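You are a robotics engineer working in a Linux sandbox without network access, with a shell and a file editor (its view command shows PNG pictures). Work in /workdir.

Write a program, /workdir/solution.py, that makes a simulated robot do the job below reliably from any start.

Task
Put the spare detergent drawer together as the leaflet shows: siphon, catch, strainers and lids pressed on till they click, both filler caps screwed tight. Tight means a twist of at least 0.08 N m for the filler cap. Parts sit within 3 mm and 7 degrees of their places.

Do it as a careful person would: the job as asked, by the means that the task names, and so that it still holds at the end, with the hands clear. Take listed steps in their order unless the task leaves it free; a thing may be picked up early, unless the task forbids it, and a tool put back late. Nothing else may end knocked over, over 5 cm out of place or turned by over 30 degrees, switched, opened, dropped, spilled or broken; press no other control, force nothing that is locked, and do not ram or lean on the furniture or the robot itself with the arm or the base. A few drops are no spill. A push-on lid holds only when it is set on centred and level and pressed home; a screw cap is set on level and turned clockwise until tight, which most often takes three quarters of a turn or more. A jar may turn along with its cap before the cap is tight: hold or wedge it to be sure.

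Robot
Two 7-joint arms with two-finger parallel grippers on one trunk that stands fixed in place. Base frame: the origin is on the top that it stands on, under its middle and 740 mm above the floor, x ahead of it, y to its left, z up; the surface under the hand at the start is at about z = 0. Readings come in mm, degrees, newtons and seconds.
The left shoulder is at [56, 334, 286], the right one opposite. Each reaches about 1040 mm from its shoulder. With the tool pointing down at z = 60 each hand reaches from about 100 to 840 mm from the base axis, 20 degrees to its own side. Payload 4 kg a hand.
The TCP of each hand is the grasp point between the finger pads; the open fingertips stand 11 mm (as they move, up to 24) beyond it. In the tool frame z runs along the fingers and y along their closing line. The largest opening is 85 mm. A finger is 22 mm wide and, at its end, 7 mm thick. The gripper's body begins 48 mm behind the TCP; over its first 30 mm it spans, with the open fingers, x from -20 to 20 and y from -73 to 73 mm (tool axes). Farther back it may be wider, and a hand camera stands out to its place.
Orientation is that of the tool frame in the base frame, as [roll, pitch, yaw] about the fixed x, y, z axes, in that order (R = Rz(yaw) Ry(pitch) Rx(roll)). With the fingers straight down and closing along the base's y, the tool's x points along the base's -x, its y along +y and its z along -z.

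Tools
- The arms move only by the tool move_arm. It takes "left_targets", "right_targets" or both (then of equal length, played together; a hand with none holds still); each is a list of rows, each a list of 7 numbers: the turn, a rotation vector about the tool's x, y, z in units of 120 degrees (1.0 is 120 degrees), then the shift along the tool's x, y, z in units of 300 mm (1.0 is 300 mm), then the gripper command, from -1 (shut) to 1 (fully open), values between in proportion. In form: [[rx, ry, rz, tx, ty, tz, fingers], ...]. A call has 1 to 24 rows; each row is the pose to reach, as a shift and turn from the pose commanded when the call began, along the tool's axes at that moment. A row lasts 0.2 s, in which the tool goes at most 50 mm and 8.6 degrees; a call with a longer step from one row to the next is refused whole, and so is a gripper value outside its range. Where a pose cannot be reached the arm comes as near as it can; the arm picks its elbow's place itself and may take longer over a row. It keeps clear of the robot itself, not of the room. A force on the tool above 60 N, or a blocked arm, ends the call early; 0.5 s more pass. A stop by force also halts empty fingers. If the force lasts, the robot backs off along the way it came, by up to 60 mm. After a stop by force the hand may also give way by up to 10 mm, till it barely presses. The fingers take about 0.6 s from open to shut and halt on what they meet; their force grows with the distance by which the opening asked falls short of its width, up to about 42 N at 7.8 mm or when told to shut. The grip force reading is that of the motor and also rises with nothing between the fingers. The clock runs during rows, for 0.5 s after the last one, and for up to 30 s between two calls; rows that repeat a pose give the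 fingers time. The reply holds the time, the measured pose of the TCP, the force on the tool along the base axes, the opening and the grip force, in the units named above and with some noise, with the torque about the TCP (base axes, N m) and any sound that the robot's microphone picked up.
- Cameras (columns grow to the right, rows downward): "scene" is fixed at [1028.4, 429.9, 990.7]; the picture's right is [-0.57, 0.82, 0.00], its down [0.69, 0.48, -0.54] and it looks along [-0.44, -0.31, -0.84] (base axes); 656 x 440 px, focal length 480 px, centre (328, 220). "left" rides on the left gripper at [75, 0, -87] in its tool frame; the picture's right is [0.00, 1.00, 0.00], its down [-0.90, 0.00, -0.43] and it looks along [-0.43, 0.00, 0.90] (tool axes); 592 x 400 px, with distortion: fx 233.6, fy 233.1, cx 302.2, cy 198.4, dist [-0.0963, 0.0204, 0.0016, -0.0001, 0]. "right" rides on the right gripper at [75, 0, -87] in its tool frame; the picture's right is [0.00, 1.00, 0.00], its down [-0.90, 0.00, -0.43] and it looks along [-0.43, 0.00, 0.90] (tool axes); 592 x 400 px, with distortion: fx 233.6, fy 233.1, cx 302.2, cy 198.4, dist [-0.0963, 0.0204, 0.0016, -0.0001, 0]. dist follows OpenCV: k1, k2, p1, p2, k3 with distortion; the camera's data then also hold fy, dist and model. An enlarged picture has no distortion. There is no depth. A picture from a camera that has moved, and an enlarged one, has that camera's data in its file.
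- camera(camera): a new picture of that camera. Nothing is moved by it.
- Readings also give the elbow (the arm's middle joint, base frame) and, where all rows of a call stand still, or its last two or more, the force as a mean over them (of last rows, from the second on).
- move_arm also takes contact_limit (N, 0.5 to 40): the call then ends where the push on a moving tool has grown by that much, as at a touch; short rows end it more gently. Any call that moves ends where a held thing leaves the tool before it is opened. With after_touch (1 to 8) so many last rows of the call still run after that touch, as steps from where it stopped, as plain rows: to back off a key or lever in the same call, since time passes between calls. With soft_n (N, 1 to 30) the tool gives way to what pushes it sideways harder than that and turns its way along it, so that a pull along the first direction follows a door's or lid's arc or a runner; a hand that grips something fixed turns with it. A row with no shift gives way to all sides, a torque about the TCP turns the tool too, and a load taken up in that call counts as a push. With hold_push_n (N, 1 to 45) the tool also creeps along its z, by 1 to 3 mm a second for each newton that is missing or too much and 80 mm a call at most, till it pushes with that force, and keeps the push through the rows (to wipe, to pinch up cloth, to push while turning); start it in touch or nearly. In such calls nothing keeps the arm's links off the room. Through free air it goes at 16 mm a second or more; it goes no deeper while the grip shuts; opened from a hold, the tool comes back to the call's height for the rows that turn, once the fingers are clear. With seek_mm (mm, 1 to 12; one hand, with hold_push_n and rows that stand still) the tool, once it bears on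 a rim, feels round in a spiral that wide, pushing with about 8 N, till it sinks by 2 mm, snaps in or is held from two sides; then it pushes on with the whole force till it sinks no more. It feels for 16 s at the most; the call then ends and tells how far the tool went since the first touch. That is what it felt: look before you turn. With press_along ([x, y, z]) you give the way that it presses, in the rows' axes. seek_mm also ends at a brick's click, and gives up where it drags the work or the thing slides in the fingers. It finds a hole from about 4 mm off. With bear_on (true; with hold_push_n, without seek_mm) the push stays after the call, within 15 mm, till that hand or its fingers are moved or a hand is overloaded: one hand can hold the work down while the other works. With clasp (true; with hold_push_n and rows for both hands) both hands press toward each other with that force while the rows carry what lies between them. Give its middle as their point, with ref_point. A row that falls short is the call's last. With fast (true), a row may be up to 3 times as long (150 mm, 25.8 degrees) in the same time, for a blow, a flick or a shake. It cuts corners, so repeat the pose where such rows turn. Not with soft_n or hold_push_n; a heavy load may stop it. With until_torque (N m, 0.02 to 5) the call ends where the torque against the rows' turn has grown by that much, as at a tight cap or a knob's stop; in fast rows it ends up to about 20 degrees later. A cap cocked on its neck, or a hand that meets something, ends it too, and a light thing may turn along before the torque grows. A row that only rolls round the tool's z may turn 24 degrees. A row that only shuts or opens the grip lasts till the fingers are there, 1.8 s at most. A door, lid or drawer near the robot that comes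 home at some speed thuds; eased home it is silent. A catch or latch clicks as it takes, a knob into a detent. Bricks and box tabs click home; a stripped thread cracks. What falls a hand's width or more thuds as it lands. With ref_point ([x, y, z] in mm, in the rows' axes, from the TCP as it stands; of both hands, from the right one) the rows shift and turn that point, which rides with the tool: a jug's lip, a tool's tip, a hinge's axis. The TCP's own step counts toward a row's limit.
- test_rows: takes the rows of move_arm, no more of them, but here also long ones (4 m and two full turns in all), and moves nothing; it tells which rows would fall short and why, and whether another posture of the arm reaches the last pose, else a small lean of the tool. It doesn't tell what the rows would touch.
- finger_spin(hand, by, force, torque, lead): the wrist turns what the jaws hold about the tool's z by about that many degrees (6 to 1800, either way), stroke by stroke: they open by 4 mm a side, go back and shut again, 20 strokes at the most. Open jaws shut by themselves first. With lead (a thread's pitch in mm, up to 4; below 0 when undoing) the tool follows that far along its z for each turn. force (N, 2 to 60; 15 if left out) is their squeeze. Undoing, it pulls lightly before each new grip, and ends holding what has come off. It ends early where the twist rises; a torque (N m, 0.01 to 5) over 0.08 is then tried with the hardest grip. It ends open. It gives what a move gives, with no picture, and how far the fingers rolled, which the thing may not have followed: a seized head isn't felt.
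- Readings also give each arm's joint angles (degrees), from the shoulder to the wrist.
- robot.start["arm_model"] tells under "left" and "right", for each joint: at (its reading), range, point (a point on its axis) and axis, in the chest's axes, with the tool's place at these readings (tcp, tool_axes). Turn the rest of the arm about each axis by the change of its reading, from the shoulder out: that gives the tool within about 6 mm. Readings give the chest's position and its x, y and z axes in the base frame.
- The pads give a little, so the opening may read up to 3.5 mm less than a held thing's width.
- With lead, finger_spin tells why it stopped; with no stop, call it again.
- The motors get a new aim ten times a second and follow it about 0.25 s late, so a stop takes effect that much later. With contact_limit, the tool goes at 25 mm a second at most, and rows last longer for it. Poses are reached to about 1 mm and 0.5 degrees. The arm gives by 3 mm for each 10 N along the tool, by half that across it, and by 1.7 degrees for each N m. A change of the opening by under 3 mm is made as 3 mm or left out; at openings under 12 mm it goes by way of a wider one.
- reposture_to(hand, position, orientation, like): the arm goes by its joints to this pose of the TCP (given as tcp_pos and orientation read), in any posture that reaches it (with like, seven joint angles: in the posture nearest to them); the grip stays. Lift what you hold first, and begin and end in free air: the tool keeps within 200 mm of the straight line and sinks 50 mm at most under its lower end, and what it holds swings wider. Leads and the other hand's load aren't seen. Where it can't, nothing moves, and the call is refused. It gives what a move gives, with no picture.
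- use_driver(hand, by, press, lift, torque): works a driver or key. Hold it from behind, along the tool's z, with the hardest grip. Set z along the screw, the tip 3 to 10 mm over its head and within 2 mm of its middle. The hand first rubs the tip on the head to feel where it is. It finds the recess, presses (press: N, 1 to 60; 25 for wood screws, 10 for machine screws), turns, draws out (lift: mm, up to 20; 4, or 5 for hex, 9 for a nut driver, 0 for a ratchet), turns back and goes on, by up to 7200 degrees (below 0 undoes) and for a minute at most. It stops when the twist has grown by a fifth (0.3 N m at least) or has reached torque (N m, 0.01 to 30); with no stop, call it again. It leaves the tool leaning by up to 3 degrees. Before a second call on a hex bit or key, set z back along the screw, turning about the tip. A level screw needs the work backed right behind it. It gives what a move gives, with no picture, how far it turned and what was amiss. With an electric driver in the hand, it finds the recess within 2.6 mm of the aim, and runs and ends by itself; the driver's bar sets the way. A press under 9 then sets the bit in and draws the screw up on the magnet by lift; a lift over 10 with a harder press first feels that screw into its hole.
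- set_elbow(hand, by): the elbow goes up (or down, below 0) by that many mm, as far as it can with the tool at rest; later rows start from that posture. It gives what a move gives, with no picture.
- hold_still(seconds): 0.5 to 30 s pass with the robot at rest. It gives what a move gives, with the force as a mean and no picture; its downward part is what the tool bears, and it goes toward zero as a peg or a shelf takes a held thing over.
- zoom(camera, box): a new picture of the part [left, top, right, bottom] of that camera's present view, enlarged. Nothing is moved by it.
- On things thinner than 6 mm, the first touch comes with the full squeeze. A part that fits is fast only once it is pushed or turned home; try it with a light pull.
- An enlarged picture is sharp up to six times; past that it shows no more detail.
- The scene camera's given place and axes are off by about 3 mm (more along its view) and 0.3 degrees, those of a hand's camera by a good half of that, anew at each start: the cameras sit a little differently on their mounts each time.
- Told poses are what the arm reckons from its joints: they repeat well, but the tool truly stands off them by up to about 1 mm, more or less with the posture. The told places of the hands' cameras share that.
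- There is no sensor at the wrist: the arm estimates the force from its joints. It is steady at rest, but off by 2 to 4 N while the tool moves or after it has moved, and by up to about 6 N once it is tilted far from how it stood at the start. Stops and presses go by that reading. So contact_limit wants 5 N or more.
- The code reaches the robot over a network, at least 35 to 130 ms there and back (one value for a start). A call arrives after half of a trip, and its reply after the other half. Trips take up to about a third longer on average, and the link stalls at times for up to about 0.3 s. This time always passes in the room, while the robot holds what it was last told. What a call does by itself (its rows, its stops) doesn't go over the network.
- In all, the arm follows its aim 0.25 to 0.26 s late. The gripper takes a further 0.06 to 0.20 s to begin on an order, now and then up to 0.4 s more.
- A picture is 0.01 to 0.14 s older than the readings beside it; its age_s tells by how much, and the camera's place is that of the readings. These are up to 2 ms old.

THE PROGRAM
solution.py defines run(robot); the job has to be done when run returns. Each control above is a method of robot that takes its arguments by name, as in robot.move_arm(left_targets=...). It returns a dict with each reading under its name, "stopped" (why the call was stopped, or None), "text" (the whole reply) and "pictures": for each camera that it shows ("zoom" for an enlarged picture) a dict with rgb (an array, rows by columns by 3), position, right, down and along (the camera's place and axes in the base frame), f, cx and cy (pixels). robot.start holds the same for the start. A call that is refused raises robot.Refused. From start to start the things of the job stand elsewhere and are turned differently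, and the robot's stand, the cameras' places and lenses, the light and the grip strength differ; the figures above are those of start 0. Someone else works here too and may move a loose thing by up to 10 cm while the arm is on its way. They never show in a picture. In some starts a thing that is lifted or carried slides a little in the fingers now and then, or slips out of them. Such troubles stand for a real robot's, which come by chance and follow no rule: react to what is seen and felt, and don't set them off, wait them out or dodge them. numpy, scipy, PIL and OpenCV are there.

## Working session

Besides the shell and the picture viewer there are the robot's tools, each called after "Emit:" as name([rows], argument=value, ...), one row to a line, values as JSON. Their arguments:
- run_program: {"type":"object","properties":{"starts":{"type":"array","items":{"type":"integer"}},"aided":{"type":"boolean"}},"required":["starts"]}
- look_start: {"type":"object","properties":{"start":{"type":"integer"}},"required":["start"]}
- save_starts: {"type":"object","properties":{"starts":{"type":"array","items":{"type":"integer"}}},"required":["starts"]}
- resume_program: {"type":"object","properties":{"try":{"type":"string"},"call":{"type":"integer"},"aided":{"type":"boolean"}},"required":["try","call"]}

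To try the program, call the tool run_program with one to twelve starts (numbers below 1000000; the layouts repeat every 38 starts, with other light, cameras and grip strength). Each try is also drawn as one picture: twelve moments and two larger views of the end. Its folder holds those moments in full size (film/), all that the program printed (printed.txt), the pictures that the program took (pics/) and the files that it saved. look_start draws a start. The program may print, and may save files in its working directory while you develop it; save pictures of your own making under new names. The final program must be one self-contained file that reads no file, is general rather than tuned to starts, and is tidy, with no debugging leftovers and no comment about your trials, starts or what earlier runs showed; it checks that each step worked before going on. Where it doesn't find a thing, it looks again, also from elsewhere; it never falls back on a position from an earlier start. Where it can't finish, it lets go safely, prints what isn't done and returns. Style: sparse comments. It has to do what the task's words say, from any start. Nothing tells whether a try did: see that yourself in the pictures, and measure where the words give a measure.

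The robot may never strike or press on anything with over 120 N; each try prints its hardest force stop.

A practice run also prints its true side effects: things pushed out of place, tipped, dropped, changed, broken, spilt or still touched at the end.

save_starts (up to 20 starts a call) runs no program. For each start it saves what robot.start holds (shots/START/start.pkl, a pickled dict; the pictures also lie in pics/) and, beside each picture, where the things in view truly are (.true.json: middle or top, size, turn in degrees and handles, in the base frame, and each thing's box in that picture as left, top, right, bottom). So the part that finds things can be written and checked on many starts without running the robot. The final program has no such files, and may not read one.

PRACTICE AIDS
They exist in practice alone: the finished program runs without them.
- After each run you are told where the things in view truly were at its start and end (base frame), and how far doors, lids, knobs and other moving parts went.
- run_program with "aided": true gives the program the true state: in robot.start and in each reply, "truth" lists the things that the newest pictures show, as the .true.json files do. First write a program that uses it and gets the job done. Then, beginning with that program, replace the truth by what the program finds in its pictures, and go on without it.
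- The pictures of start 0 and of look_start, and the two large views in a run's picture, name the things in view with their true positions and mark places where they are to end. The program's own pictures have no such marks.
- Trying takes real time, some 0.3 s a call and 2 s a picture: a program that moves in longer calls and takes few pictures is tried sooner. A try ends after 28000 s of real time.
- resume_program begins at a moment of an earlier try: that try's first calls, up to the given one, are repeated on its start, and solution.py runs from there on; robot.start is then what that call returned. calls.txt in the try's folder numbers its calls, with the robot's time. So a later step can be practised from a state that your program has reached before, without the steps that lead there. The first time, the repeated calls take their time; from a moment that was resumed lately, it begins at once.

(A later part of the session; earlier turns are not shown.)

View /tmp/m.png

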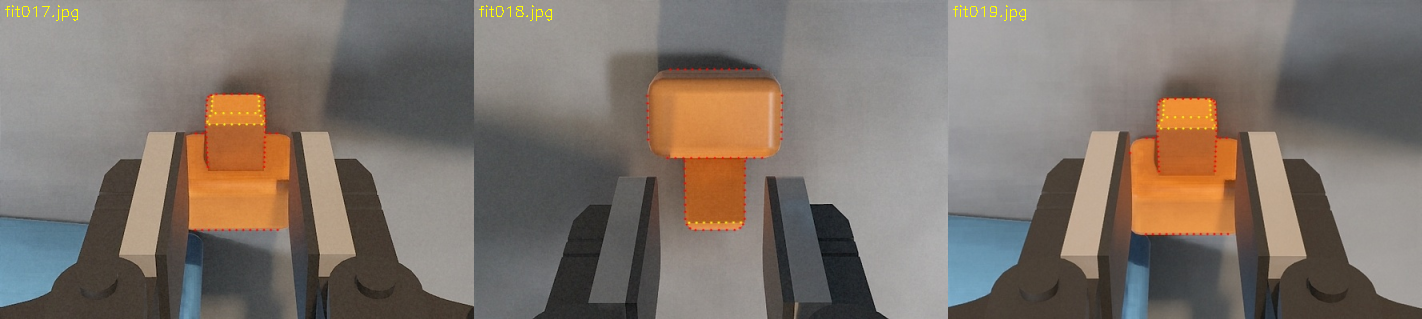

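```bash
cd /workdir && cat dev/sub.py; awk 'length>120 {print FILENAME": "FNR": "$0}' src/*.py; python3 -m pyflakes --version; python3 -m pycodestyle --version
```

```text
def sub(p,*pairs):
    s=open(p).read()
    for a,b in zip(pairs[::2],pairs[1::2]):
        assert a in s,(p,a); s=s.replace(a,b)
    open(p,'w').write(s)
def between(p,a,b,new):
    s=open(p).read(); i=s.index(a); j=s.index(b,i) if b else len(s); open(p,'w').write(s[:i]+new+s[j:])
src/b_parts.py: 176:     ends = Shape([lathe([profile[0], (diameter, bands[0])]), lathe([(diameter, bands[1])] + profile[1:])]) if bands else None
src/b_parts.py: 205:         (((8, 21), 130, (0, 10.5)), Z, X, (10,), places[1:], 5, 30)], mouth=(circle(20.5, 22.5), circle(9, 22.5)), waist=8.5)
src/b_parts.py: 296:         *(Thing(f'strainer of the {tank.name}', strainer, tank, (0, 0, 4.4), 12.1, (1.0, 1.0), 'click') for tank in tanks),
src/c_vision.py: 116:         miss = (self.offsets.astype(np.float32) - moves[..., None].astype(np.float32)) / width[:, None].astype(np.float32)
src/f_plan.py: 222:         return Offers(self.room, hand, self.part, self.part.home, grasps, 0.08, 10 if self.part.joint == 'screw' else 55)
src/f_plan.py: 225:         offers = [Offers(self.room, hand, self.part, T, self.part.kind.grasps, squeeze=squeeze) for hand in self.room.hands]
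src/f_plan.py: 316:         worth = np.where(space > -0.5 * part.shape.reach, np.minimum(space, 70) - 0.4 * np.maximum(far - 480, 0), -np.inf)
src/g_search.py: 47:     return cv2.remap(image, rows, None, cv2.INTER_LINEAR, borderValue=np.nan).ravel()[:len(flat)].reshape(pixels.shape[:-1])
src/h_sight.py: 92:         inside = balls(middle * (1, 1, 0) + levels[:, None, None] * Z, 0).gap(self.room.obstacles(thing, clutter=False)) < 0
src/h_sight.py: 109:             if leans and found.score > lying.score + 0.08 + 0.1 * (np.abs(found.T - lying.T)[2] < (0.15, 0.15, 0.15, 5)).all():
src/h_sight.py: 163:         tray.put(max(ways, key=lambda T: fit(tray_fittings(), T, views, spread(0.3), None, screens + [(tray.shape, T)], 1.0).score))
src/h_sight.py: 195:                 others = self.room.obstacles(*(t for t in self.things if knocked and t.kind.tint is not kind.tint), clutter=False)
src/i_job.py: 72:             way = part.shape.boxes.at(np.array([twisted(part.T, share * twist, part.middle) for share in (0.3, 0.65, 1)]))
src/i_job.py: 79:         return next((twist for twist in twists[:50:2] if feasible(planner.at_rest(twisted(part.T, twist, part.middle)))), twists[0])
src/i_job.py: 88:         offer = min((Offers(self.room, hand, part, T, touches, 0.1) for hand in self.hands), key=lambda offer: offer.cost.min())
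src/i_job.py: 271:         shoulders, obstacles, choices = np.array([hand.arm.shoulder for hand in self.hands]), self.room.obstacles(*built), []
python3.13: No module named pyflakes
python3.13: No module named pycodestyle
```

```bash
cd /workdir && cat > /tmp/tidy.py <<'EOF'
import sys; sys.path.insert(0,'dev')
from sub import sub
sub('src/a_geometry.py','import contextlib\n','''"""Puts the spare detergent drawer together.

The things are found by colour and measured by fitting their edges in the cameras' pictures. Each part goes to its
seat straight, by way of the other hand or by way of the table; it is felt into place, then pressed till it clicks
or screwed till it resists. Lengths are in mm, angles in degrees, and poses are 4 x 4 matrices.
"""
import contextlib
''')
sub('src/b_parts.py',
"""    ends = Shape([lathe([profile[0], (diameter, bands[0])]), lathe([(diameter, bands[1])] + profile[1:])]) if bands else None
""","""    ends = None
    if bands:
        ends = Shape([lathe([profile[0], (diameter, bands[0])]), lathe([(diameter, bands[1])] + profile[1:])])
""",
"""    return Kind(shape, tint, 2, (-Z, Z, (-6, 0, 7)), [
        (neck, Y, Z, (12,), (0,), 0, 45), (neck, Y, Z, (12,), (0,), 0.7, 45, (45, 90, 135)),
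        (plate, X, Z, (1.5,), places, 3), (plate, X, -Z, (-15,), places, 1, 30),
        (((8, 21), 130, (0, 10.5)), Z, X, (10,), places[1:], 5, 30)], mouth=(circle(20.5, 22.5), circle(9, 22.5)), waist=8.5)
""","""    zones = [(neck, Y, Z, (12,), (0,), 0, 45), (neck, Y, Z, (12,), (0,), 0.7, 45, (45, 90, 135)),
             (plate, X, Z, (1.5,), places, 3), (plate, X, -Z, (-15,), places, 1, 30),
             (((8, 21), 130, (0, 10.5)), Z, X, (10,), places[1:], 5, 30)]
    return Kind(shape, tint, 2, (-Z, Z, (-6, 0, 7)), zones, mouth=(circle(20.5, 22.5), circle(9, 22.5)), waist=8.5)
""",
"""        *(Thing(f'strainer of the {tank.name}', strainer, tank, (0, 0, 4.4), 12.1, (1.0, 1.0), 'click') for tank in tanks),
""","""        *(Thing(f'strainer of the {tank.name}', strainer, tank, (0, 0, 4.4), 12.1, (1.0, 1.0), 'click')
          for tank in tanks),
""",
"""            for spin_ in spins:
                yield pose(turn(Z, spin_)) @ tools""","""            for yaw in yaws:
                yield pose(turn(Z, yaw)) @ tools""","steepest=60, spins=(0,)","steepest=60, yaws=(0,)")
sub('src/c_vision.py',
"""        miss = (self.offsets.astype(np.float32) - moves[..., None].astype(np.float32)) / width[:, None].astype(np.float32)
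        return (self.strength.astype(np.float32) / (1 + miss * miss) ** 2).max(-1) @ self.weight
""","""        miss = (np.float32(self.offsets) - np.float32(moves[..., None])) / np.float32(width[:, None])
        return (np.float32(self.strength) / (1 + miss * miss) ** 2).max(-1) @ self.weight
""")
sub('src/f_plan.py',
"""        return Offers(self.room, hand, self.part, self.part.home, grasps, 0.08, 10 if self.part.joint == 'screw' else 55)
""","""        most_tilt = 10 if self.part.joint == 'screw' else 55
        return Offers(self.room, hand, self.part, self.part.home, grasps, 0.08, most_tilt)
""",
"""        offers = [Offers(self.room, hand, self.part, T, self.part.kind.grasps, squeeze=squeeze) for hand in self.room.hands]
""","""        room, part = self.room, self.part
        offers = [Offers(room, hand, part, T, part.kind.grasps, squeeze=squeeze) for hand in room.hands]
""",
"""        worth = np.where(space > -0.5 * part.shape.reach, np.minimum(space, 70) - 0.4 * np.maximum(far - 480, 0), -np.inf)
""","""        worth = np.minimum(space, 70) - 0.4 * np.maximum(far - 480, 0)
        worth[space <= -0.5 * part.shape.reach] = -np.inf
""",
"""    def __init__(self, room, part, failures=0):
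        self.room, self.part = room, part
        self.whims""","""    def __init__(self, room, part, failures=0):
        self.room, self.part = room, part
        # random extra costs, so that other grasps are tried after a failure
        self.whims""")
sub('src/g_search.py',
"""    return cv2.remap(image, rows, None, cv2.INTER_LINEAR, borderValue=np.nan).ravel()[:len(flat)].reshape(pixels.shape[:-1])
""","""    values = cv2.remap(image, rows, None, cv2.INTER_LINEAR, borderValue=np.nan)
    return values.ravel()[:len(flat)].reshape(pixels.shape[:-1])
""")
sub('src/h_sight.py',
"""        inside = balls(middle * (1, 1, 0) + levels[:, None, None] * Z, 0).gap(self.room.obstacles(thing, clutter=False)) < 0
""","""        column = balls(middle * (1, 1, 0) + levels[:, None, None] * Z, 0)
        inside = column.gap(self.room.obstacles(thing, clutter=False)) < 0
""",
"""            if leans and found.score > lying.score + 0.08 + 0.1 * (np.abs(found.T - lying.T)[2] < (0.15, 0.15, 0.15, 5)).all():
""","""            alike = (np.abs(found.T - lying.T)[2] < (0.15, 0.15, 0.15, 5)).all()
            if leans and found.score > lying.score + 0.08 + 0.1 * alike:
""",
"""        tray.put(max(ways, key=lambda T: fit(tray_fittings(), T, views, spread(0.3), None, screens + [(tray.shape, T)], 1.0).score))
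""","""        fits = [fit(tray_fittings(), T, views, spread(0.3), None, screens + [(tray.shape, T)], 1.0) for T in ways]
        tray.put(ways[np.argmax([found.score for found in fits])])
""",
"""                others = self.room.obstacles(*(t for t in self.things if knocked and t.kind.tint is not kind.tint), clutter=False)
                overlap = -kind.shape.boxes.at(found.T).gap(others)[0]
""","""                shoved = [t for t in self.things if knocked and t.kind.tint is not kind.tint]
                overlap = -kind.shape.boxes.at(found.T).gap(self.room.obstacles(*shoved, clutter=False))[0]
""")
sub('src/i_job.py',
"""            way = part.shape.boxes.at(np.array([twisted(part.T, share * twist, part.middle) for share in (0.3, 0.65, 1)]))
""","""            poses = np.array([twisted(part.T, share * twist, part.middle) for share in (0.3, 0.65, 1)])
            way = part.shape.boxes.at(poses)
""",
"""        return next((twist for twist in twists[:50:2] if feasible(planner.at_rest(twisted(part.T, twist, part.middle)))), twists[0])
""","""        good = (twist for twist in twists[:50:2] if feasible(planner.at_rest(twisted(part.T, twist, part.middle))))
        return next(good, twists[0])
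""",
"""        offer = min((Offers(self.room, hand, part, T, touches, 0.1) for hand in self.hands), key=lambda offer: offer.cost.min())
""","""        offers = [Offers(self.room, hand, part, T, touches, 0.1) for hand in self.hands]
        offer = min(offers, key=lambda offer: offer.cost.min())
""",
"""        shoulders, obstacles, choices = np.array([hand.arm.shoulder for hand in self.hands]), self.room.obstacles(*built), []
""","""        shoulders = np.array([hand.arm.shoulder for hand in self.hands])
        obstacles, choices = self.room.obstacles(*built), []
""",
"""                    self.let_go(hand)
                self.rise(hand, 130)
""","""                    self.let_go(hand)
                self.rise(hand, 180)
""")
EOF
python3 /tmp/tidy.py && awk 'length>120 {print FILENAME": "FNR": "$0}' src/*.py; python3 dev/build.py && python3 - <<'EOF'
import ast,re
s=open('/workdir/solution.py').read(); t=ast.parse(s)
names=[n.name for n in ast.walk(t) if isinstance(n,(ast.FunctionDef,ast.ClassDef))]
for n in set(names):
    if not n.startswith('__') and len(re.findall(r'\b'+n+r'\b',s))<2: print('unused',n)
for f in ast.walk(t):
    if isinstance(f,ast.FunctionDef):
        st={n.id for n in ast.walk(f) if isinstance(n,ast.Name) and isinstance(n.ctx,ast.Store)}|{a.arg for a in f.args.args}
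        ld={n.id for n in ast.walk(f) if isinstance(n,ast.Name) and isinstance(n.ctx,ast.Load)}
        if st-ld-{'_','self'}: print(f.name,st-ld)
at={n.attr for n in ast.walk(t) if isinstance(n,ast.Attribute) and isinstance(n.ctx,ast.Store)}-{n.attr for n in ast.walk(t) if isinstance(n,ast.Attribute) and isinstance(n.ctx,ast.Load)}
print('attrs never read',at)
import numpy as np; print(np.__version__, np.float32(np.zeros((1,1))).shape, np.float32(np.zeros((1,1))).dtype)
EOF
```

```text
fit {'stage'}
__init__ {'depth'}
attrs never read set()
2.3.5 (1, 1) float32
```

```bash
cd /workdir && grep -n "project(" src/*.py | cut -c1-150; grep -ln "project(" dev/*.py
```

```text
src/c_vision.py:22:    def project(self, points):
src/c_vision.py:39:        seen = self.inside(self.project(points)[0])
src/c_vision.py:98:            pixels, depth = view.project(at)
src/c_vision.py:99:            normal = unit(view.project(at + 0.1 * along)[0] - pixels)[:, ::-1] * (1, -1)
src/c_vision.py:100:            moved = (view.project(at + 0.1 * out)[0] - pixels) * 10
src/g_search.py:15:    colours = view.colours(view.project(spots[view.sees(spots)])[0], 1.5)
src/g_search.py:87:    mass = np.nansum([sample(blobs, view.project(middles)[0]) for view, (_, blobs) in zip(views, maps)], 0)
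src/g_search.py:101:                samples.append(sample(likeness, view.project(pairs + spots[:, None])[0]))
src/g_search.py:120:        pixels = view.project(pairs)[0]
src/g_search.py:133:    levels = np.log(view.colours(view.project(pairs)[0], 1).sum(-1) + 20)
src/h_sight.py:231:        seen = view.sees(spots, screens) & view.inside(view.project(spots)[0], 25)
src/h_sight.py:294:        pixels = view.project(spots)[0]
dev/lib.py
dev/rescan.py
dev/showcase.py
dev/spy.py
```

```bash
cd /workdir && python3 - <<'EOF'
import re,glob,sys
sys.path.insert(0,'dev')
from sub import sub
def strip(p):
    s=open(p).read(); out=''; i=0
    while True:
        j=s.find('.project(',i)
        if j<0: out+=s[i:]; break
        k=j+9; d=1
        while d: d+={'(':1,')':-1}.get(s[k],0); k+=1
        out+=s[i:k]; i=k+3 if s[k:k+3]=='[0]' else k
    open(p,'w').write(out)
for p in glob.glob('src/*.py')+['dev/spy.py','dev/rescan.py','dev/showcase.py']: strip(p)
sub('src/c_vision.py',"pixels, depth = view.project(at)","pixels = view.project(at)",
"""        depth = np.maximum(q[..., 2], 1e-3)
        return self.centre + self.f * q[..., :2] / depth[..., None], depth
""","""        return self.centre + self.f * q[..., :2] / np.maximum(q[..., 2:], 1e-3)
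""","for stage in range(8):","for _ in range(8):")
EOF
grep -n "project(" src/*.py dev/spy.py | cut -c1-170; python3 dev/build.py && wc solution.py && rm -rf /tmp/src_045 && cp -r src /tmp/src_045 && cp solution.py /tmp/solution_045.py
```

```text
src/c_vision.py:22:    def project(self, points):
src/c_vision.py:38:        seen = self.inside(self.project(points))
src/c_vision.py:97:            pixels = view.project(at)
src/c_vision.py:98:            normal = unit(view.project(at + 0.1 * along) - pixels)[:, ::-1] * (1, -1)
src/c_vision.py:99:            moved = (view.project(at + 0.1 * out) - pixels) * 10
src/g_search.py:15:    colours = view.colours(view.project(spots[view.sees(spots)]), 1.5)
src/g_search.py:87:    mass = np.nansum([sample(blobs, view.project(middles)) for view, (_, blobs) in zip(views, maps)], 0)
src/g_search.py:101:                samples.append(sample(likeness, view.project(pairs + spots[:, None])))
src/g_search.py:120:        pixels = view.project(pairs)
src/g_search.py:133:    levels = np.log(view.colours(view.project(pairs), 1).sum(-1) + 20)
src/h_sight.py:231:        seen = view.sees(spots, screens) & view.inside(view.project(spots), 25)
src/h_sight.py:294:        pixels = view.project(spots)
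dev/spy.py:10:        s=view.sees(at,others); px=view.project(at[s])
  2186  13367 111274 solution.py
```

Emit:
run_program(starts=[456,457,458,459,460,463,464,465,467,469,475,478])

```text
start 456: the program ran to its end; ended at 524 s after 617 calls; force stops 0; side effects: none; picture: runs/045_start456/film.png
truly, at the start (base frame, mm): detergent drawer tray middle [617.0, -39.0, 23.0], turned 86.0 degrees; powder flap middle [953.0, -120.0, 32.0], turned -59.0 degrees; drawer front middle [384.0, -24.0, 37.0], turned -155.0 degrees; detergent tank middle [531.0, 249.0, 30.0], turned -83.0 degrees; softener tank middle [374.0, 202.0, 30.0], turned 2.0 degrees; siphon cap middle [182.0, 31.0, 11.0], turned 170.0 degrees; release catch middle [776.0, 255.0, 9.0], turned 1.0 degrees; strainer middle [555.0, 150.0, 9.0], turned 96.0 degrees; detergent tank lid middle [802.0, 45.0, 11.0], turned 179.0 degrees; filler cap middle [492.0, 125.0, 8.0], turned 151.0 degrees; strainer middle [233.0, -135.0, 9.0], turned -132.0 degrees; softener tank lid middle [238.0, 270.0, 11.0], turned -99.0 degrees; filler cap middle [126.0, -85.0, 8.0], turned -115.0 degrees; leaflet middle [477.0, -305.0, 133.0], turned 179.0 degrees
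truly, at the end (base frame, mm): detergent drawer tray middle [621.0, -36.0, 23.0], turned 85.0 degrees; powder flap middle [623.0, -36.0, 36.0], turned -95.0 degrees; drawer front middle [384.0, -24.0, 37.0], turned -155.0 degrees; detergent tank middle [609.0, -92.0, 34.0], turned -95.0 degrees; softener tank middle [644.0, 19.0, 34.0], turned 85.0 degrees; siphon cap middle [546.0, 26.0, 36.0], turned 176.0 degrees; release catch middle [524.0, -28.0, 45.0], turned 85.0 degrees; strainer middle [555.0, 150.0, 9.0], turned 96.0 degrees; detergent tank lid middle [802.0, 45.0, 11.0], turned 179.0 degrees; filler cap middle [492.0, 125.0, 8.0], turned 151.0 degrees; strainer middle [609.0, -92.0, 32.0], turned 100.0 degrees; softener tank lid middle [238.0, 270.0, 11.0], turned -99.0 degrees; leaflet middle [477.0, -305.0, 133.0], turned 179.0 degrees; catch block middle [880.0, -78.0, 9.0], turned 180.0 degrees
Stopped: the strainer of the softener tank does not get to its place.
Not done: strainer of the softener tank, detergent lid, softener lid, filler cap of the detergent lid, filler cap of the softener lid, drawer front.

start 457: the program ran to its end; ended at 1819 s after 1333 calls; force stops 0; side effects: none; picture: runs/045_start457/film.png
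truly, at the start (base frame, mm): detergent drawer tray middle [331.0, -46.0, 23.0], turned -149.0 degrees; powder flap middle [137.0, 72.0, 32.0], turned 83.0 degrees; drawer front middle [494.0, -346.0, 37.0], turned -96.0 degrees; detergent tank middle [260.0, 309.0, 30.0], turned 81.0 degrees; softener tank middle [355.0, -248.0, 30.0], turned -80.0 degrees; siphon cap middle [314.0, -552.0, 11.0], turned -60.0 degrees; release catch middle [322.0, 210.0, 9.0], turned -87.0 degrees; strainer middle [573.0, 206.0, 9.0], turned -140.0 degrees; detergent tank lid middle [326.0, 137.0, 11.0], turned -92.0 degrees; filler cap middle [101.0, 195.0, 8.0], turned 105.0 degrees; strainer middle [155.0, -379.0, 9.0], turned 7.0 degrees; softener tank lid middle [283.0, -385.0, 11.0], turned -95.0 degrees; filler cap middle [405.0, -459.0, 8.0], turned -115.0 degrees; leaflet middle [651.0, -56.0, 133.0], turned -92.0 degrees; catch block middle [428.0, 230.0, 9.0], turned -90.0 degrees; dish brush middle [648.0, 430.0, 20.0], turned -82.0 degrees
truly, at the end (base frame, mm): detergent drawer tray middle [331.0, -46.0, 23.0], turned -149.0 degrees; powder flap middle [330.0, -44.0, 36.0], turned 32.0 degrees; drawer front middle [494.0, -346.0, 37.0], turned -96.0 degrees; detergent tank middle [260.0, 309.0, 30.0], turned 81.0 degrees; softener tank middle [362.0, -246.0, 30.0], turned -80.0 degrees; siphon cap middle [344.0, -237.0, 20.0], turned 103.0 degrees; release catch middle [381.0, -129.0, 45.0], turned -149.0 degrees; strainer middle [573.0, 206.0, 9.0], turned -140.0 degrees; detergent tank lid middle [326.0, 137.0, 11.0], turned -92.0 degrees; filler cap middle [101.0, 195.0, 8.0], turned 105.0 degrees; strainer middle [155.0, -379.0, 9.0], turned 7.0 degrees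; softener tank lid middle [283.0, -385.0, 11.0], turned -95.0 degrees; leaflet middle [651.0, -56.0, 133.0], turned -92.0 degrees; catch block middle [428.0, 230.0, 9.0], turned -90.0 degrees
Stopped: not found: siphon cap.
Not done: siphon cap, detergent tank, softener tank, strainer of the detergent tank, strainer of the softener tank, detergent lid, softener lid, filler cap of the detergent lid, filler cap of the softener lid, drawer front.

start 458: the program ran to its end; ended at 842 s after 593 calls; force stops 0; side effects: none; picture: runs/045_start458/film.png
truly, at the start (base frame, mm): detergent drawer tray middle [318.0, -85.0, 23.0], turned -85.0 degrees; powder flap middle [420.0, 154.0, 32.0], turned 42.0 degrees; drawer front middle [550.0, -394.0, 37.0], turned -80.0 degrees; detergent tank middle [262.0, 55.0, 30.0], turned -88.0 degrees; softener tank middle [290.0, -236.0, 30.0], turned -83.0 degrees; siphon cap middle [76.0, -237.0, 11.0], turned 164.0 degrees; release catch middle [306.0, 319.0, 9.0], turned -21.0 degrees; strainer middle [479.0, 242.0, 9.0], turned 21.0 degrees; detergent tank lid middle [235.0, 148.0, 11.0], turned -100.0 degrees; filler cap middle [534.0, 308.0, 8.0], turned 108.0 degrees; strainer middle [319.0, -389.0, 9.0], turned -69.0 degrees; softener tank lid middle [222.0, -515.0, 11.0], turned 59.0 degrees; filler cap middle [184.0, -376.0, 8.0], turned 18.0 degrees; leaflet middle [609.0, -47.0, 133.0], turned -100.0 degrees; catch block middle [428.0, 230.0, 9.0], turned -90.0 degrees; dish brush middle [648.0, 430.0, 20.0], turned -82.0 degrees
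truly, at the end (base frame, mm): detergent drawer tray middle [319.0, -85.0, 23.0], turned -98.0 degrees; powder flap middle [317.0, -85.0, 36.0], turned 82.0 degrees; drawer front middle [204.0, -70.0, 38.0], turned -98.0 degrees; detergent tank middle [334.0, -31.0, 34.0], turned -98.0 degrees; softener tank middle [293.0, -139.0, 34.0], turned -98.0 degrees; siphon cap middle [391.0, -152.0, 36.0], turned 126.0 degrees; release catch middle [415.0, -98.0, 45.0], turned 83.0 degrees; strainer middle [334.0, -31.0, 32.0], turned 97.0 degrees; detergent tank lid middle [334.0, -31.0, 69.0], turned -98.0 degrees; filler cap middle [334.0, -31.0, 78.0], turned -111.0 degrees; softener tank lid middle [293.0, -139.0, 69.0], turned -98.0 degrees; filler cap middle [293.0, -139.0, 78.0], turned -154.0 degrees; leaflet middle [609.0, -47.0, 133.0], turned -100.0 degrees; catch block middle [428.0, 230.0, 9.0], turned -90.0 degrees; dish brush middle [648.0, 430.0, 20.0], turned -82.0 degrees
The drawer is put together.

start 459: the program ran to its end; ended at 771 s after 592 calls; force stops 0; side effects: none; picture: runs/045_start459/film.png
truly, at the start (base frame, mm): detergent drawer tray middle [299.0, 71.0, 23.0], turned -91.0 degrees; powder flap middle [272.0, 439.0, 32.0], turned -28.0 degrees; drawer front middle [443.0, -125.0, 37.0], turned -91.0 degrees; detergent tank middle [325.0, 246.0, 30.0], turned -114.0 degrees; softener tank middle [356.0, -163.0, 30.0], turned 17.0 degrees; siphon cap middle [224.0, -89.0, 11.0], turned -156.0 degrees; release catch middle [492.0, 320.0, 9.0], turned -21.0 degrees; strainer middle [287.0, 365.0, 9.0], turned -110.0 degrees; detergent tank lid middle [128.0, 144.0, 11.0], turned 167.0 degrees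; filler cap middle [485.0, 220.0, 8.0], turned -94.0 degrees; strainer middle [125.0, -131.0, 9.0], turned -99.0 degrees; softener tank lid middle [382.0, -372.0, 11.0], turned 166.0 degrees; filler cap middle [231.0, -216.0, 8.0], turned -36.0 degrees; catch block middle [428.0, 380.0, 9.0], turned -90.0 degrees; leaflet middle [650.0, 45.0, 133.0], turned -89.0 degrees; dish brush middle [648.0, 580.0, 20.0], turned -82.0 degrees
truly, at the end (base frame, mm): detergent drawer tray middle [299.0, 75.0, 23.0], turned -96.0 degrees; powder flap middle [296.0, 76.0, 36.0], turned -96.0 degrees; drawer front middle [184.0, 88.0, 38.0], turned -96.0 degrees; detergent tank middle [312.0, 131.0, 34.0], turned -96.0 degrees; softener tank middle [275.0, 21.0, 34.0], turned 83.0 degrees; siphon cap middle [372.0, 11.0, 36.0], turned 24.0 degrees; release catch middle [395.0, 65.0, 45.0], turned 84.0 degrees; strainer middle [312.0, 131.0, 32.0], turned 174.0 degrees; detergent tank lid middle [312.0, 131.0, 69.0], turned 84.0 degrees; filler cap middle [312.0, 131.0, 78.0], turned 35.0 degrees; softener tank lid middle [275.0, 21.0, 69.0], turned -97.0 degrees; filler cap middle [275.0, 21.0, 78.0], turned -164.0 degrees; catch block middle [428.0, 380.0, 9.0], turned -90.0 degrees; leaflet middle [650.0, 45.0, 133.0], turned -89.0 degrees; dish brush middle [648.0, 580.0, 20.0], turned -82.0 degrees
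The drawer is put together.

start 460: the program ran to its end; ended at 947 s after 659 calls; force stops 0; side effects: none; picture: runs/045_start460/film.png
truly, at the start (base frame, mm): detergent drawer tray middle [257.0, -317.0, 23.0], turned 90.0 degrees; powder flap middle [447.0, -125.0, 32.0], turned 16.0 degrees; drawer front middle [456.0, -573.0, 37.0], turned -79.0 degrees; detergent tank middle [268.0, -156.0, 30.0], turned -107.0 degrees; softener tank middle [225.0, -452.0, 30.0], turned 84.0 degrees; siphon cap middle [370.0, -532.0, 11.0], turned 170.0 degrees; release catch middle [460.0, -58.0, 9.0], turned 49.0 degrees; strainer middle [351.0, 12.0, 9.0], turned -169.0 degrees; detergent tank lid middle [149.0, 123.0, 11.0], turned 73.0 degrees; filler cap middle [432.0, 113.0, 8.0], turned 83.0 degrees; softener tank lid middle [161.0, -541.0, 11.0], turned 103.0 degrees; filler cap middle [292.0, -556.0, 8.0], turned -4.0 degrees; leaflet middle [630.0, -412.0, 133.0], turned -94.0 degrees; catch block middle [428.0, 30.0, 9.0], turned -90.0 degrees; dish brush middle [648.0, 230.0, 20.0], turned -82.0 degrees
truly, at the end (base frame, mm): detergent drawer tray middle [265.0, -282.0, 23.0], turned 83.0 degrees; powder flap middle [267.0, -282.0, 36.0], turned 83.0 degrees; drawer front middle [380.0, -297.0, 38.0], turned 83.0 degrees; detergent tank middle [251.0, -337.0, 34.0], turned -97.0 degrees; softener tank middle [290.0, -229.0, 34.0], turned 83.0 degrees; siphon cap middle [192.0, -217.0, 36.0], turned 158.0 degrees; release catch middle [169.0, -271.0, 45.0], turned 83.0 degrees; strainer middle [290.0, -229.0, 32.0], turned 67.0 degrees; detergent tank lid middle [251.0, -337.0, 69.0], turned -97.0 degrees; filler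 cap middle [290.0, -229.0, 78.0], turned -134.0 degrees; softener tank lid middle [290.0, -229.0, 69.0], turned -98.0 degrees; filler cap middle [251.0, -337.0, 78.0], turned 4.0 degrees; leaflet middle [630.0, -412.0, 133.0], turned -94.0 degrees; catch block middle [428.0, 30.0, 9.0], turned -90.0 degrees; dish brush middle [648.0, 230.0, 20.0], turned -82.0 degrees
The drawer is put together.

start 463: the program ran to its end; ended at 799 s after 603 calls; force stops 0; side effects: none; picture: runs/045_start463/film.png
truly, at the start (base frame, mm): detergent drawer tray middle [339.0, -47.0, 23.0], turned -99.0 degrees; powder flap middle [168.0, 341.0, 32.0], turned -155.0 degrees; drawer front middle [386.0, -360.0, 37.0], turned 179.0 degrees; detergent tank middle [286.0, 115.0, 30.0], turned -86.0 degrees; softener tank middle [410.0, -487.0, 30.0], turned -101.0 degrees; siphon cap middle [419.0, -277.0, 11.0], turned 81.0 degrees; release catch middle [402.0, 395.0, 9.0], turned -175.0 degrees; strainer middle [427.0, 186.0, 9.0], turned -171.0 degrees; detergent tank lid middle [65.0, 117.0, 11.0], turned -92.0 degrees; filler cap middle [271.0, 208.0, 8.0], turned 86.0 degrees; strainer middle [205.0, -203.0, 9.0], turned -142.0 degrees; softener tank lid middle [142.0, -447.0, 11.0], turned -64.0 degrees; filler cap middle [351.0, -187.0, 8.0], turned 164.0 degrees; leaflet middle [588.0, -23.0, 133.0], turned -92.0 degrees; catch block middle [378.0, 280.0, 9.0], turned -90.0 degrees; dish brush middle [598.0, 480.0, 20.0], turned -82.0 degrees
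truly, at the end (base frame, mm): detergent drawer tray middle [342.0, -54.0, 23.0], turned -103.0 degrees; powder flap middle [340.0, -54.0, 36.0], turned -103.0 degrees; drawer front middle [230.0, -28.0, 38.0], turned -103.0 degrees; detergent tank middle [362.0, -1.0, 34.0], turned -103.0 degrees; softener tank middle [312.0, -105.0, 34.0], turned -104.0 degrees; siphon cap middle [407.0, -127.0, 36.0], turned -13.0 degrees; release catch middle [436.0, -76.0, 45.0], turned 77.0 degrees; strainer middle [362.0, -1.0, 32.0], turned -89.0 degrees; detergent tank lid middle [362.0, -1.0, 69.0], turned 77.0 degrees; filler cap middle [362.0, -1.0, 78.0], turned -122.0 degrees; softener tank lid middle [312.0, -105.0, 69.0], turned -104.0 degrees; filler cap middle [312.0, -105.0, 78.0], turned -15.0 degrees; leaflet middle [588.0, -23.0, 133.0], turned -92.0 degrees; catch block middle [378.0, 280.0, 9.0], turned -90.0 degrees; dish brush middle [598.0, 480.0, 20.0], turned -82.0 degrees
The drawer is put together.

start 464: the program ran to its end; ended at 788 s after 587 calls; force stops 0; side effects: none; picture: runs/045_start464/film.png
truly, at the start (base frame, mm): detergent drawer tray middle [365.0, -5.0, 23.0], turned -108.0 degrees; powder flap middle [133.0, 403.0, 32.0], turned 17.0 degrees; drawer front middle [443.0, -227.0, 37.0], turned 64.0 degrees; detergent tank middle [288.0, 158.0, 30.0], turned -95.0 degrees; softener tank middle [161.0, 2.0, 30.0], turned -161.0 degrees; siphon cap middle [177.0, -189.0, 11.0], turned -153.0 degrees; release catch middle [488.0, 174.0, 9.0], turned 4.0 degrees; strainer middle [542.0, 347.0, 9.0], turned -102.0 degrees; detergent tank lid middle [416.0, 251.0, 11.0], turned -87.0 degrees; filler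 cap middle [241.0, 255.0, 8.0], turned 147.0 degrees; strainer middle [292.0, -201.0, 9.0], turned 86.0 degrees; softener tank lid middle [246.0, -320.0, 11.0], turned 103.0 degrees; filler cap middle [381.0, -421.0, 8.0], turned 156.0 degrees; catch block middle [428.0, 330.0, 9.0], turned -90.0 degrees; leaflet middle [652.0, -4.0, 133.0], turned -84.0 degrees; dish brush middle [648.0, 530.0, 20.0], turned -82.0 degrees
truly, at the end (base frame, mm): detergent drawer tray middle [366.0, -11.0, 23.0], turned -117.0 degrees; powder flap middle [364.0, -11.0, 36.0], turned 63.0 degrees; drawer front middle [263.0, 41.0, 38.0], turned -117.0 degrees; detergent tank middle [398.0, 35.0, 34.0], turned -117.0 degrees; softener tank middle [325.0, -54.0, 34.0], turned 63.0 degrees; siphon cap middle [412.0, -98.0, 36.0], turned 153.0 degrees; release catch middle [452.0, -55.0, 45.0], turned 62.0 degrees; strainer middle [398.0, 35.0, 32.0], turned -132.0 degrees; detergent tank lid middle [398.0, 35.0, 69.0], turned -117.0 degrees; filler cap middle [398.0, 35.0, 78.0], turned -91.0 degrees; strainer middle [325.0, -54.0, 32.0], turned 150.0 degrees; softener tank lid middle [325.0, -54.0, 69.0], turned 63.0 degrees; filler cap middle [325.0, -54.0, 78.0], turned 112.0 degrees; catch block middle [428.0, 330.0, 9.0], turned -90.0 degrees; leaflet middle [652.0, -4.0, 133.0], turned -84.0 degrees
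The drawer is put together.

start 465: the program ran to its end; ended at 1043 s after 712 calls; force stops 0; side effects: none; picture: runs/045_start465/film.png
truly, at the start (base frame, mm): detergent drawer tray middle [310.0, -96.0, 23.0], turned 101.0 degrees; powder flap middle [449.0, 110.0, 32.0], turned 114.0 degrees; drawer front middle [462.0, -397.0, 37.0], turned 107.0 degrees; detergent tank middle [294.0, 52.0, 30.0], turned -87.0 degrees; softener tank middle [322.0, -269.0, 30.0], turned -89.0 degrees; siphon cap middle [16.0, -415.0, 11.0], turned 102.0 degrees; release catch middle [365.0, 177.0, 9.0], turned 122.0 degrees; strainer middle [491.0, 205.0, 9.0], turned 78.0 degrees; detergent tank lid middle [199.0, 177.0, 11.0], turned -106.0 degrees; filler cap middle [486.0, -25.0, 8.0], turned -109.0 degrees; strainer middle [473.0, -206.0, 9.0], turned -46.0 degrees; softener tank lid middle [241.0, -358.0, 11.0], turned 75.0 degrees; filler cap middle [360.0, -423.0, 8.0], turned -12.0 degrees; catch block middle [428.0, 230.0, 9.0], turned -90.0 degrees; leaflet middle [647.0, -87.0, 133.0], turned -86.0 degrees; dish brush middle [648.0, 430.0, 20.0], turned -82.0 degrees
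truly, at the end (base frame, mm): detergent drawer tray middle [320.0, -105.0, 23.0], turned 88.0 degrees; powder flap middle [323.0, -105.0, 36.0], turned 88.0 degrees; drawer front middle [436.0, -109.0, 38.0], turned 88.0 degrees; detergent tank middle [311.0, -161.0, 34.0], turned -92.0 degrees; softener tank middle [340.0, -49.0, 34.0], turned -92.0 degrees; siphon cap middle [242.0, -47.0, 36.0], turned 101.0 degrees; release catch middle [223.0, -102.0, 45.0], turned 88.0 degrees; strainer middle [340.0, -49.0, 32.0], turned -122.0 degrees; detergent tank lid middle [311.0, -161.0, 69.0], turned -92.0 degrees; filler cap middle [340.0, -49.0, 78.0], turned 10.0 degrees; strainer middle [311.0, -161.0, 32.0], turned 103.0 degrees; softener tank lid middle [340.0, -49.0, 69.0], turned 88.0 degrees; filler cap middle [311.0, -161.0, 78.0], turned -119.0 degrees; leaflet middle [647.0, -87.0, 133.0], turned -86.0 degrees; catch block middle [428.0, 230.0, 9.0], turned -90.0 degrees; dish brush middle [648.0, 430.0, 20.0], turned -82.0 degrees
The drawer is put together.

start 467: the program ran to its end; ended at 1008 s after 698 calls; force stops 0; side effects: none; picture: runs/045_start467/film.png
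truly, at the start (base frame, mm): detergent drawer tray middle [263.0, -230.0, 23.0], turned -87.0 degrees; powder flap middle [369.0, -13.0, 32.0], turned 79.0 degrees; drawer front middle [425.0, -350.0, 37.0], turned -100.0 degrees; detergent tank middle [222.0, -76.0, 30.0], turned -94.0 degrees; softener tank middle [249.0, -445.0, 30.0], turned -101.0 degrees; siphon cap middle [516.0, -558.0, 11.0], turned 116.0 degrees; strainer middle [424.0, -37.0, 9.0], turned -47.0 degrees; detergent tank lid middle [211.0, 65.0, 11.0], turned 74.0 degrees; filler cap middle [460.0, 40.0, 8.0], turned 5.0 degrees; strainer middle [320.0, -366.0, 9.0], turned -55.0 degrees; softener tank lid middle [19.0, -495.0, 11.0], turned 150.0 degrees; filler cap middle [122.0, -630.0, 8.0], turned 109.0 degrees; leaflet middle [592.0, -213.0, 133.0], turned -94.0 degrees; catch block middle [378.0, 80.0, 9.0], turned -90.0 degrees; dish brush middle [598.0, 280.0, 20.0], turned -82.0 degrees
truly, at the end (base frame, mm): detergent drawer tray middle [275.0, -236.0, 23.0], turned -91.0 degrees; powder flap middle [273.0, -236.0, 36.0], turned 89.0 degrees; drawer front middle [160.0, -234.0, 38.0], turned -91.0 degrees; detergent tank middle [284.0, -180.0, 34.0], turned -91.0 degrees; softener tank middle [256.0, -292.0, 34.0], turned -92.0 degrees; siphon cap middle [354.0, -294.0, 36.0], turned 21.0 degrees; release catch middle [372.0, -238.0, 45.0], turned -91.0 degrees; strainer middle [284.0, -180.0, 32.0], turned -135.0 degrees; detergent tank lid middle [284.0, -180.0, 69.0], turned 89.0 degrees; filler cap middle [284.0, -180.0, 78.0], turned 155.0 degrees; strainer middle [256.0, -292.0, 32.0], turned -13.0 degrees; softener tank lid middle [256.0, -292.0, 69.0], turned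 -92.0 degrees; filler cap middle [256.0, -292.0, 78.0], turned 104.0 degrees; catch block middle [378.0, 80.0, 9.0], turned -90.0 degrees; leaflet middle [592.0, -213.0, 133.0], turned -94.0 degrees
The drawer is put together.

start 469: the program ran to its end; ended at 905 s after 621 calls; force stops 0; side effects: none; picture: runs/045_start469/film.png
truly, at the start (base frame, mm): detergent drawer tray middle [289.0, 324.0, 23.0], turned -86.0 degrees; powder flap middle [403.0, 512.0, 32.0], turned -100.0 degrees; drawer front middle [413.0, 72.0, 37.0], turned 101.0 degrees; detergent tank middle [296.0, 608.0, 30.0], turned -156.0 degrees; softener tank middle [284.0, 58.0, 30.0], turned 78.0 degrees; siphon cap middle [60.0, 100.0, 11.0], turned -55.0 degrees; release catch middle [310.0, 455.0, 9.0], turned 91.0 degrees; strainer middle [200.0, 503.0, 9.0], turned -110.0 degrees; detergent tank lid middle [103.0, 582.0, 11.0], turned 14.0 degrees; filler cap middle [492.0, 557.0, 8.0], turned -53.0 degrees; strainer middle [304.0, 186.0, 9.0], turned -44.0 degrees; softener tank lid middle [430.0, -102.0, 11.0], turned 104.0 degrees; filler cap middle [127.0, 13.0, 8.0], turned 4.0 degrees; catch block middle [428.0, 630.0, 9.0], turned -90.0 degrees; leaflet middle [623.0, 263.0, 133.0], turned -82.0 degrees
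truly, at the end (base frame, mm): detergent drawer tray middle [293.0, 334.0, 23.0], turned -92.0 degrees; powder flap middle [291.0, 334.0, 36.0], turned -92.0 degrees; drawer front middle [178.0, 339.0, 38.0], turned -92.0 degrees; detergent tank middle [303.0, 390.0, 34.0], turned 88.0 degrees; softener tank middle [273.0, 279.0, 34.0], turned 87.0 degrees; siphon cap middle [371.0, 275.0, 36.0], turned -92.0 degrees; release catch middle [390.0, 331.0, 45.0], turned 88.0 degrees; strainer middle [303.0, 390.0, 32.0], turned 88.0 degrees; detergent tank lid middle [303.0, 390.0, 69.0], turned -92.0 degrees; filler cap middle [303.0, 390.0, 78.0], turned 96.0 degrees; strainer middle [273.0, 279.0, 32.0], turned -4.0 degrees; softener tank lid middle [273.0, 279.0, 69.0], turned 87.0 degrees; filler cap middle [273.0, 279.0, 78.0], turned -179.0 degrees; catch block middle [428.0, 630.0, 9.0], turned -90.0 degrees; leaflet middle [623.0, 263.0, 133.0], turned -82.0 degrees; dish brush middle [648.0, 830.0, 20.0], turned -82.0 degrees
The drawer is put together.

start 475: the program ran to its end; ended at 1004 s after 901 calls; force stops 0; side effects: none; picture: runs/045_start475/film.png
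truly, at the start (base frame, mm): detergent drawer tray middle [283.0, -342.0, 23.0], turned -90.0 degrees; powder flap middle [281.0, 60.0, 32.0], turned -60.0 degrees; drawer front middle [373.0, -540.0, 37.0], turned -90.0 degrees; detergent tank middle [131.0, -191.0, 30.0], turned 94.0 degrees; softener tank middle [28.0, -470.0, 30.0], turned 48.0 degrees; siphon cap middle [295.0, -551.0, 11.0], turned 32.0 degrees; release catch middle [48.0, -77.0, 9.0], turned -132.0 degrees; strainer middle [423.0, -139.0, 9.0], turned -36.0 degrees; detergent tank lid middle [260.0, -91.0, 11.0], turned 89.0 degrees; filler cap middle [438.0, 13.0, 8.0], turned 176.0 degrees; strainer middle [257.0, -741.0, 9.0], turned 32.0 degrees; softener tank lid middle [166.0, -607.0, 11.0], turned 96.0 degrees; filler cap middle [435.0, -557.0, 8.0], turned -143.0 degrees; catch block middle [378.0, -20.0, 9.0], turned -90.0 degrees; leaflet middle [598.0, -401.0, 133.0], turned -90.0 degrees; dish brush middle [598.0, 180.0, 20.0], turned -82.0 degrees
truly, at the end (base frame, mm): detergent drawer tray middle [284.0, -367.0, 23.0], turned -86.0 degrees; powder flap middle [282.0, -367.0, 36.0], turned -87.0 degrees; drawer front middle [373.0, -540.0, 37.0], turned -90.0 degrees; detergent tank middle [289.0, -315.0, 59.0], turned 94.0 degrees; softener tank middle [28.0, -470.0, 30.0], turned 48.0 degrees; siphon cap middle [367.0, -418.0, 36.0], turned -72.0 degrees; release catch middle [380.0, -360.0, 45.0], turned 95.0 degrees; strainer middle [423.0, -139.0, 9.0], turned -36.0 degrees; detergent tank lid middle [260.0, -91.0, 11.0], turned 89.0 degrees; filler cap middle [438.0, 13.0, 8.0], turned 176.0 degrees; strainer middle [257.0, -741.0, 9.0], turned 32.0 degrees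; softener tank lid middle [166.0, -607.0, 11.0], turned 96.0 degrees; filler cap middle [435.0, -557.0, 8.0], turned -143.0 degrees; leaflet middle [598.0, -401.0, 133.0], turned -90.0 degrees; catch block middle [378.0, -20.0, 9.0], turned -90.0 degrees; dish brush middle [598.0, 180.0, 20.0], turned -82.0 degrees
Stopped: the detergent tank does not get to its place.
Not done: detergent tank, softener tank, strainer of the detergent tank, strainer of the softener tank, detergent lid, softener lid, filler cap of the detergent lid, filler cap of the softener lid, drawer front.

start 478: the program ran to its end; ended at 861 s after 606 calls; force stops 0; side effects: none; picture: runs/045_start478/film.png
truly, at the start (base frame, mm): detergent drawer tray middle [325.0, 0.0, 23.0], turned -90.0 degrees; powder flap middle [567.0, 311.0, 32.0], turned -133.0 degrees; drawer front middle [430.0, -283.0, 37.0], turned 69.0 degrees; detergent tank middle [340.0, 144.0, 30.0], turned -93.0 degrees; softener tank middle [370.0, -137.0, 30.0], turned 100.0 degrees; siphon cap middle [240.0, -363.0, 11.0], turned 154.0 degrees; release catch middle [266.0, 350.0, 9.0], turned 96.0 degrees; strainer middle [481.0, 51.0, 9.0], turned 169.0 degrees; detergent tank lid middle [252.0, 229.0, 11.0], turned 92.0 degrees; filler cap middle [407.0, 265.0, 8.0], turned 31.0 degrees; strainer middle [495.0, -122.0, 9.0], turned -53.0 degrees; softener tank lid middle [202.0, -255.0, 11.0], turned -75.0 degrees; filler cap middle [226.0, -451.0, 8.0], turned -166.0 degrees; catch block middle [428.0, 330.0, 9.0], turned -90.0 degrees; leaflet middle [636.0, -37.0, 133.0], turned -91.0 degrees; dish brush middle [648.0, 530.0, 20.0], turned -82.0 degrees
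truly, at the end (base frame, mm): detergent drawer tray middle [328.0, 3.0, 23.0], turned -93.0 degrees; powder flap middle [327.0, 2.0, 36.0], turned -93.0 degrees; drawer front middle [213.0, 9.0, 38.0], turned -93.0 degrees; detergent tank middle [339.0, 59.0, 34.0], turned -93.0 degrees; softener tank middle [308.0, -53.0, 34.0], turned 87.0 degrees; siphon cap middle [406.0, -57.0, 36.0], turned -3.0 degrees; release catch middle [425.0, -2.0, 45.0], turned 88.0 degrees; strainer middle [339.0, 59.0, 32.0], turned 87.0 degrees; detergent tank lid middle [339.0, 59.0, 69.0], turned 87.0 degrees; filler cap middle [339.0, 59.0, 78.0], turned 163.0 degrees; strainer middle [308.0, -53.0, 32.0], turned 87.0 degrees; softener tank lid middle [308.0, -53.0, 69.0], turned -93.0 degrees; filler cap middle [308.0, -53.0, 78.0], turned -4.0 degrees; leaflet middle [636.0, -37.0, 133.0], turned -91.0 degrees; catch block middle [428.0, 330.0, 9.0], turned -90.0 degrees; dish brush middle [648.0, 530.0, 20.0], turned -82.0 degrees
The drawer is put together.
```

View /workdir/runs/045_start456/film.png

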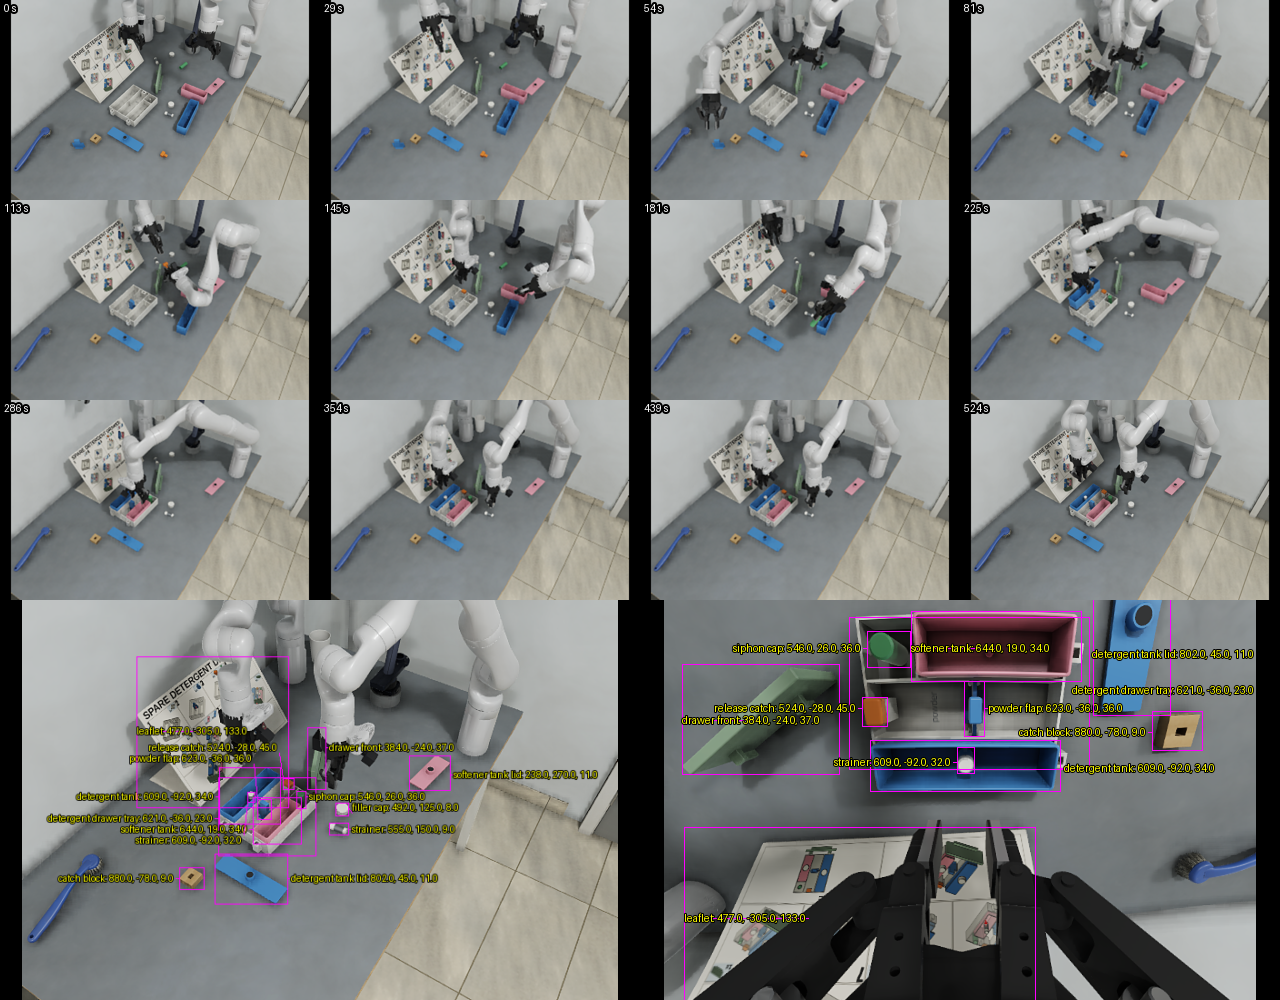

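```bash
cd /workdir; for s in 456 457 475; do ls runs/045_start$s/pics | wc -l; done; ls runs/045_start456/pics | tail -5; tail -130 runs/045_start456/calls.txt | awk '{printf "%s %s %s | ", $1,$2,$4}' | cut -c1-2500
```

```text
776
1968
1364
656_zoom.png
657_zoom.json
657_zoom.png
658_zoom.json
658_zoom.png
488 449.2 zoom | 489 452.2 reposture_to | 490 453.0 move_arm | 491 453.0 zoom | 492 453.2 zoom | 493 453.5 zoom | 494 453.8 zoom | 495 454.0 zoom | 496 454.1 zoom | 497 456.2 move_arm | 498 457.0 move_arm | 499 457.0 zoom | 500 457.2 zoom | 501 457.6 zoom | 502 458.0 zoom | 503 458.1 zoom | 504 458.5 zoom | 505 460.7 reposture_to | 506 461.4 move_arm | 507 461.5 zoom | 508 461.7 zoom | 509 462.0 zoom | 510 462.3 zoom | 511 462.5 zoom | 512 464.6 move_arm | 513 465.4 move_arm | 514 465.4 zoom | 515 465.6 zoom | 516 466.0 zoom | 517 466.4 zoom | 518 466.5 zoom | 519 468.8 reposture_to | 520 469.5 move_arm | 521 469.6 zoom | 522 469.9 zoom | 523 470.2 zoom | 524 470.4 zoom | 525 470.6 zoom | 526 470.8 zoom | 527 472.8 move_arm | 528 473.5 move_arm | 529 473.5 zoom | 530 473.7 zoom | 531 474.1 zoom | 532 474.4 zoom | 533 474.6 zoom | 534 476.7 reposture_to | 535 477.4 move_arm | 536 477.4 zoom | 537 477.7 zoom | 538 477.9 zoom | 539 478.2 zoom | 540 478.4 zoom | 541 478.6 zoom | 542 480.8 move_arm | 543 481.6 move_arm | 544 481.6 zoom | 545 481.9 zoom | 546 482.2 zoom | 547 482.6 zoom | 548 482.8 zoom | 549 483.1 zoom | 550 485.1 reposture_to | 551 485.9 move_arm | 552 485.9 zoom | 553 486.2 zoom | 554 486.5 zoom | 555 486.8 zoom | 556 486.9 zoom | 557 489.8 move_arm | 558 490.5 move_arm | 559 490.6 zoom | 560 490.8 zoom | 561 491.1 zoom | 562 491.5 zoom | 563 491.8 zoom | 564 494.0 reposture_to | 565 494.8 move_arm | 566 494.8 zoom | 567 495.1 zoom | 568 495.4 zoom | 569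 495.7 zoom | 570 495.9 zoom | 571 498.0 move_arm | 572 498.7 move_arm | 573 498.7 zoom | 574 499.0 zoom | 575 499.4 zoom | 576 499.8 zoom | 577 499.9 zoom | 578 500.2 zoom | 579 502.4 reposture_to | 580 503.2 move_arm | 581 503.2 zoom | 582 503.5 zoom | 583 503.8 zoom | 584 504.1 zoom | 585 504.2 zoom | 586 506.4 move_arm | 587 507.2 move_arm | 588 507.2 zoom | 589 507.4 zoom | 590 507.8 zoom | 591 508.2 zoom | 592 508.3 zoom | 593 510.6 reposture_to | 594 511.4 move_arm | 595 511.4 zoom | 596 511.6 zoom | 597 511.9 zoom | 598 512.2 zoom | 599 512.4 zoom | 600 514.6 move_arm | 601 515.3 move_arm | 602 515.4 zoom | 603 515.7 zoom | 604 516.0 zoom | 605 516.4 zoom | 606 516.6 zoom | 607 516.9 zoom | 608 519.1 reposture_to | 609 519.9 move_arm | 610 519.9 zoom | 611 520.2 zoom | 612 520.6 zoom | 613 520.8 zoom | 614 521.0 zoom | 615 521.4 zoom | 616 522.6 move_arm | 617 523.6 move_arm | 
```

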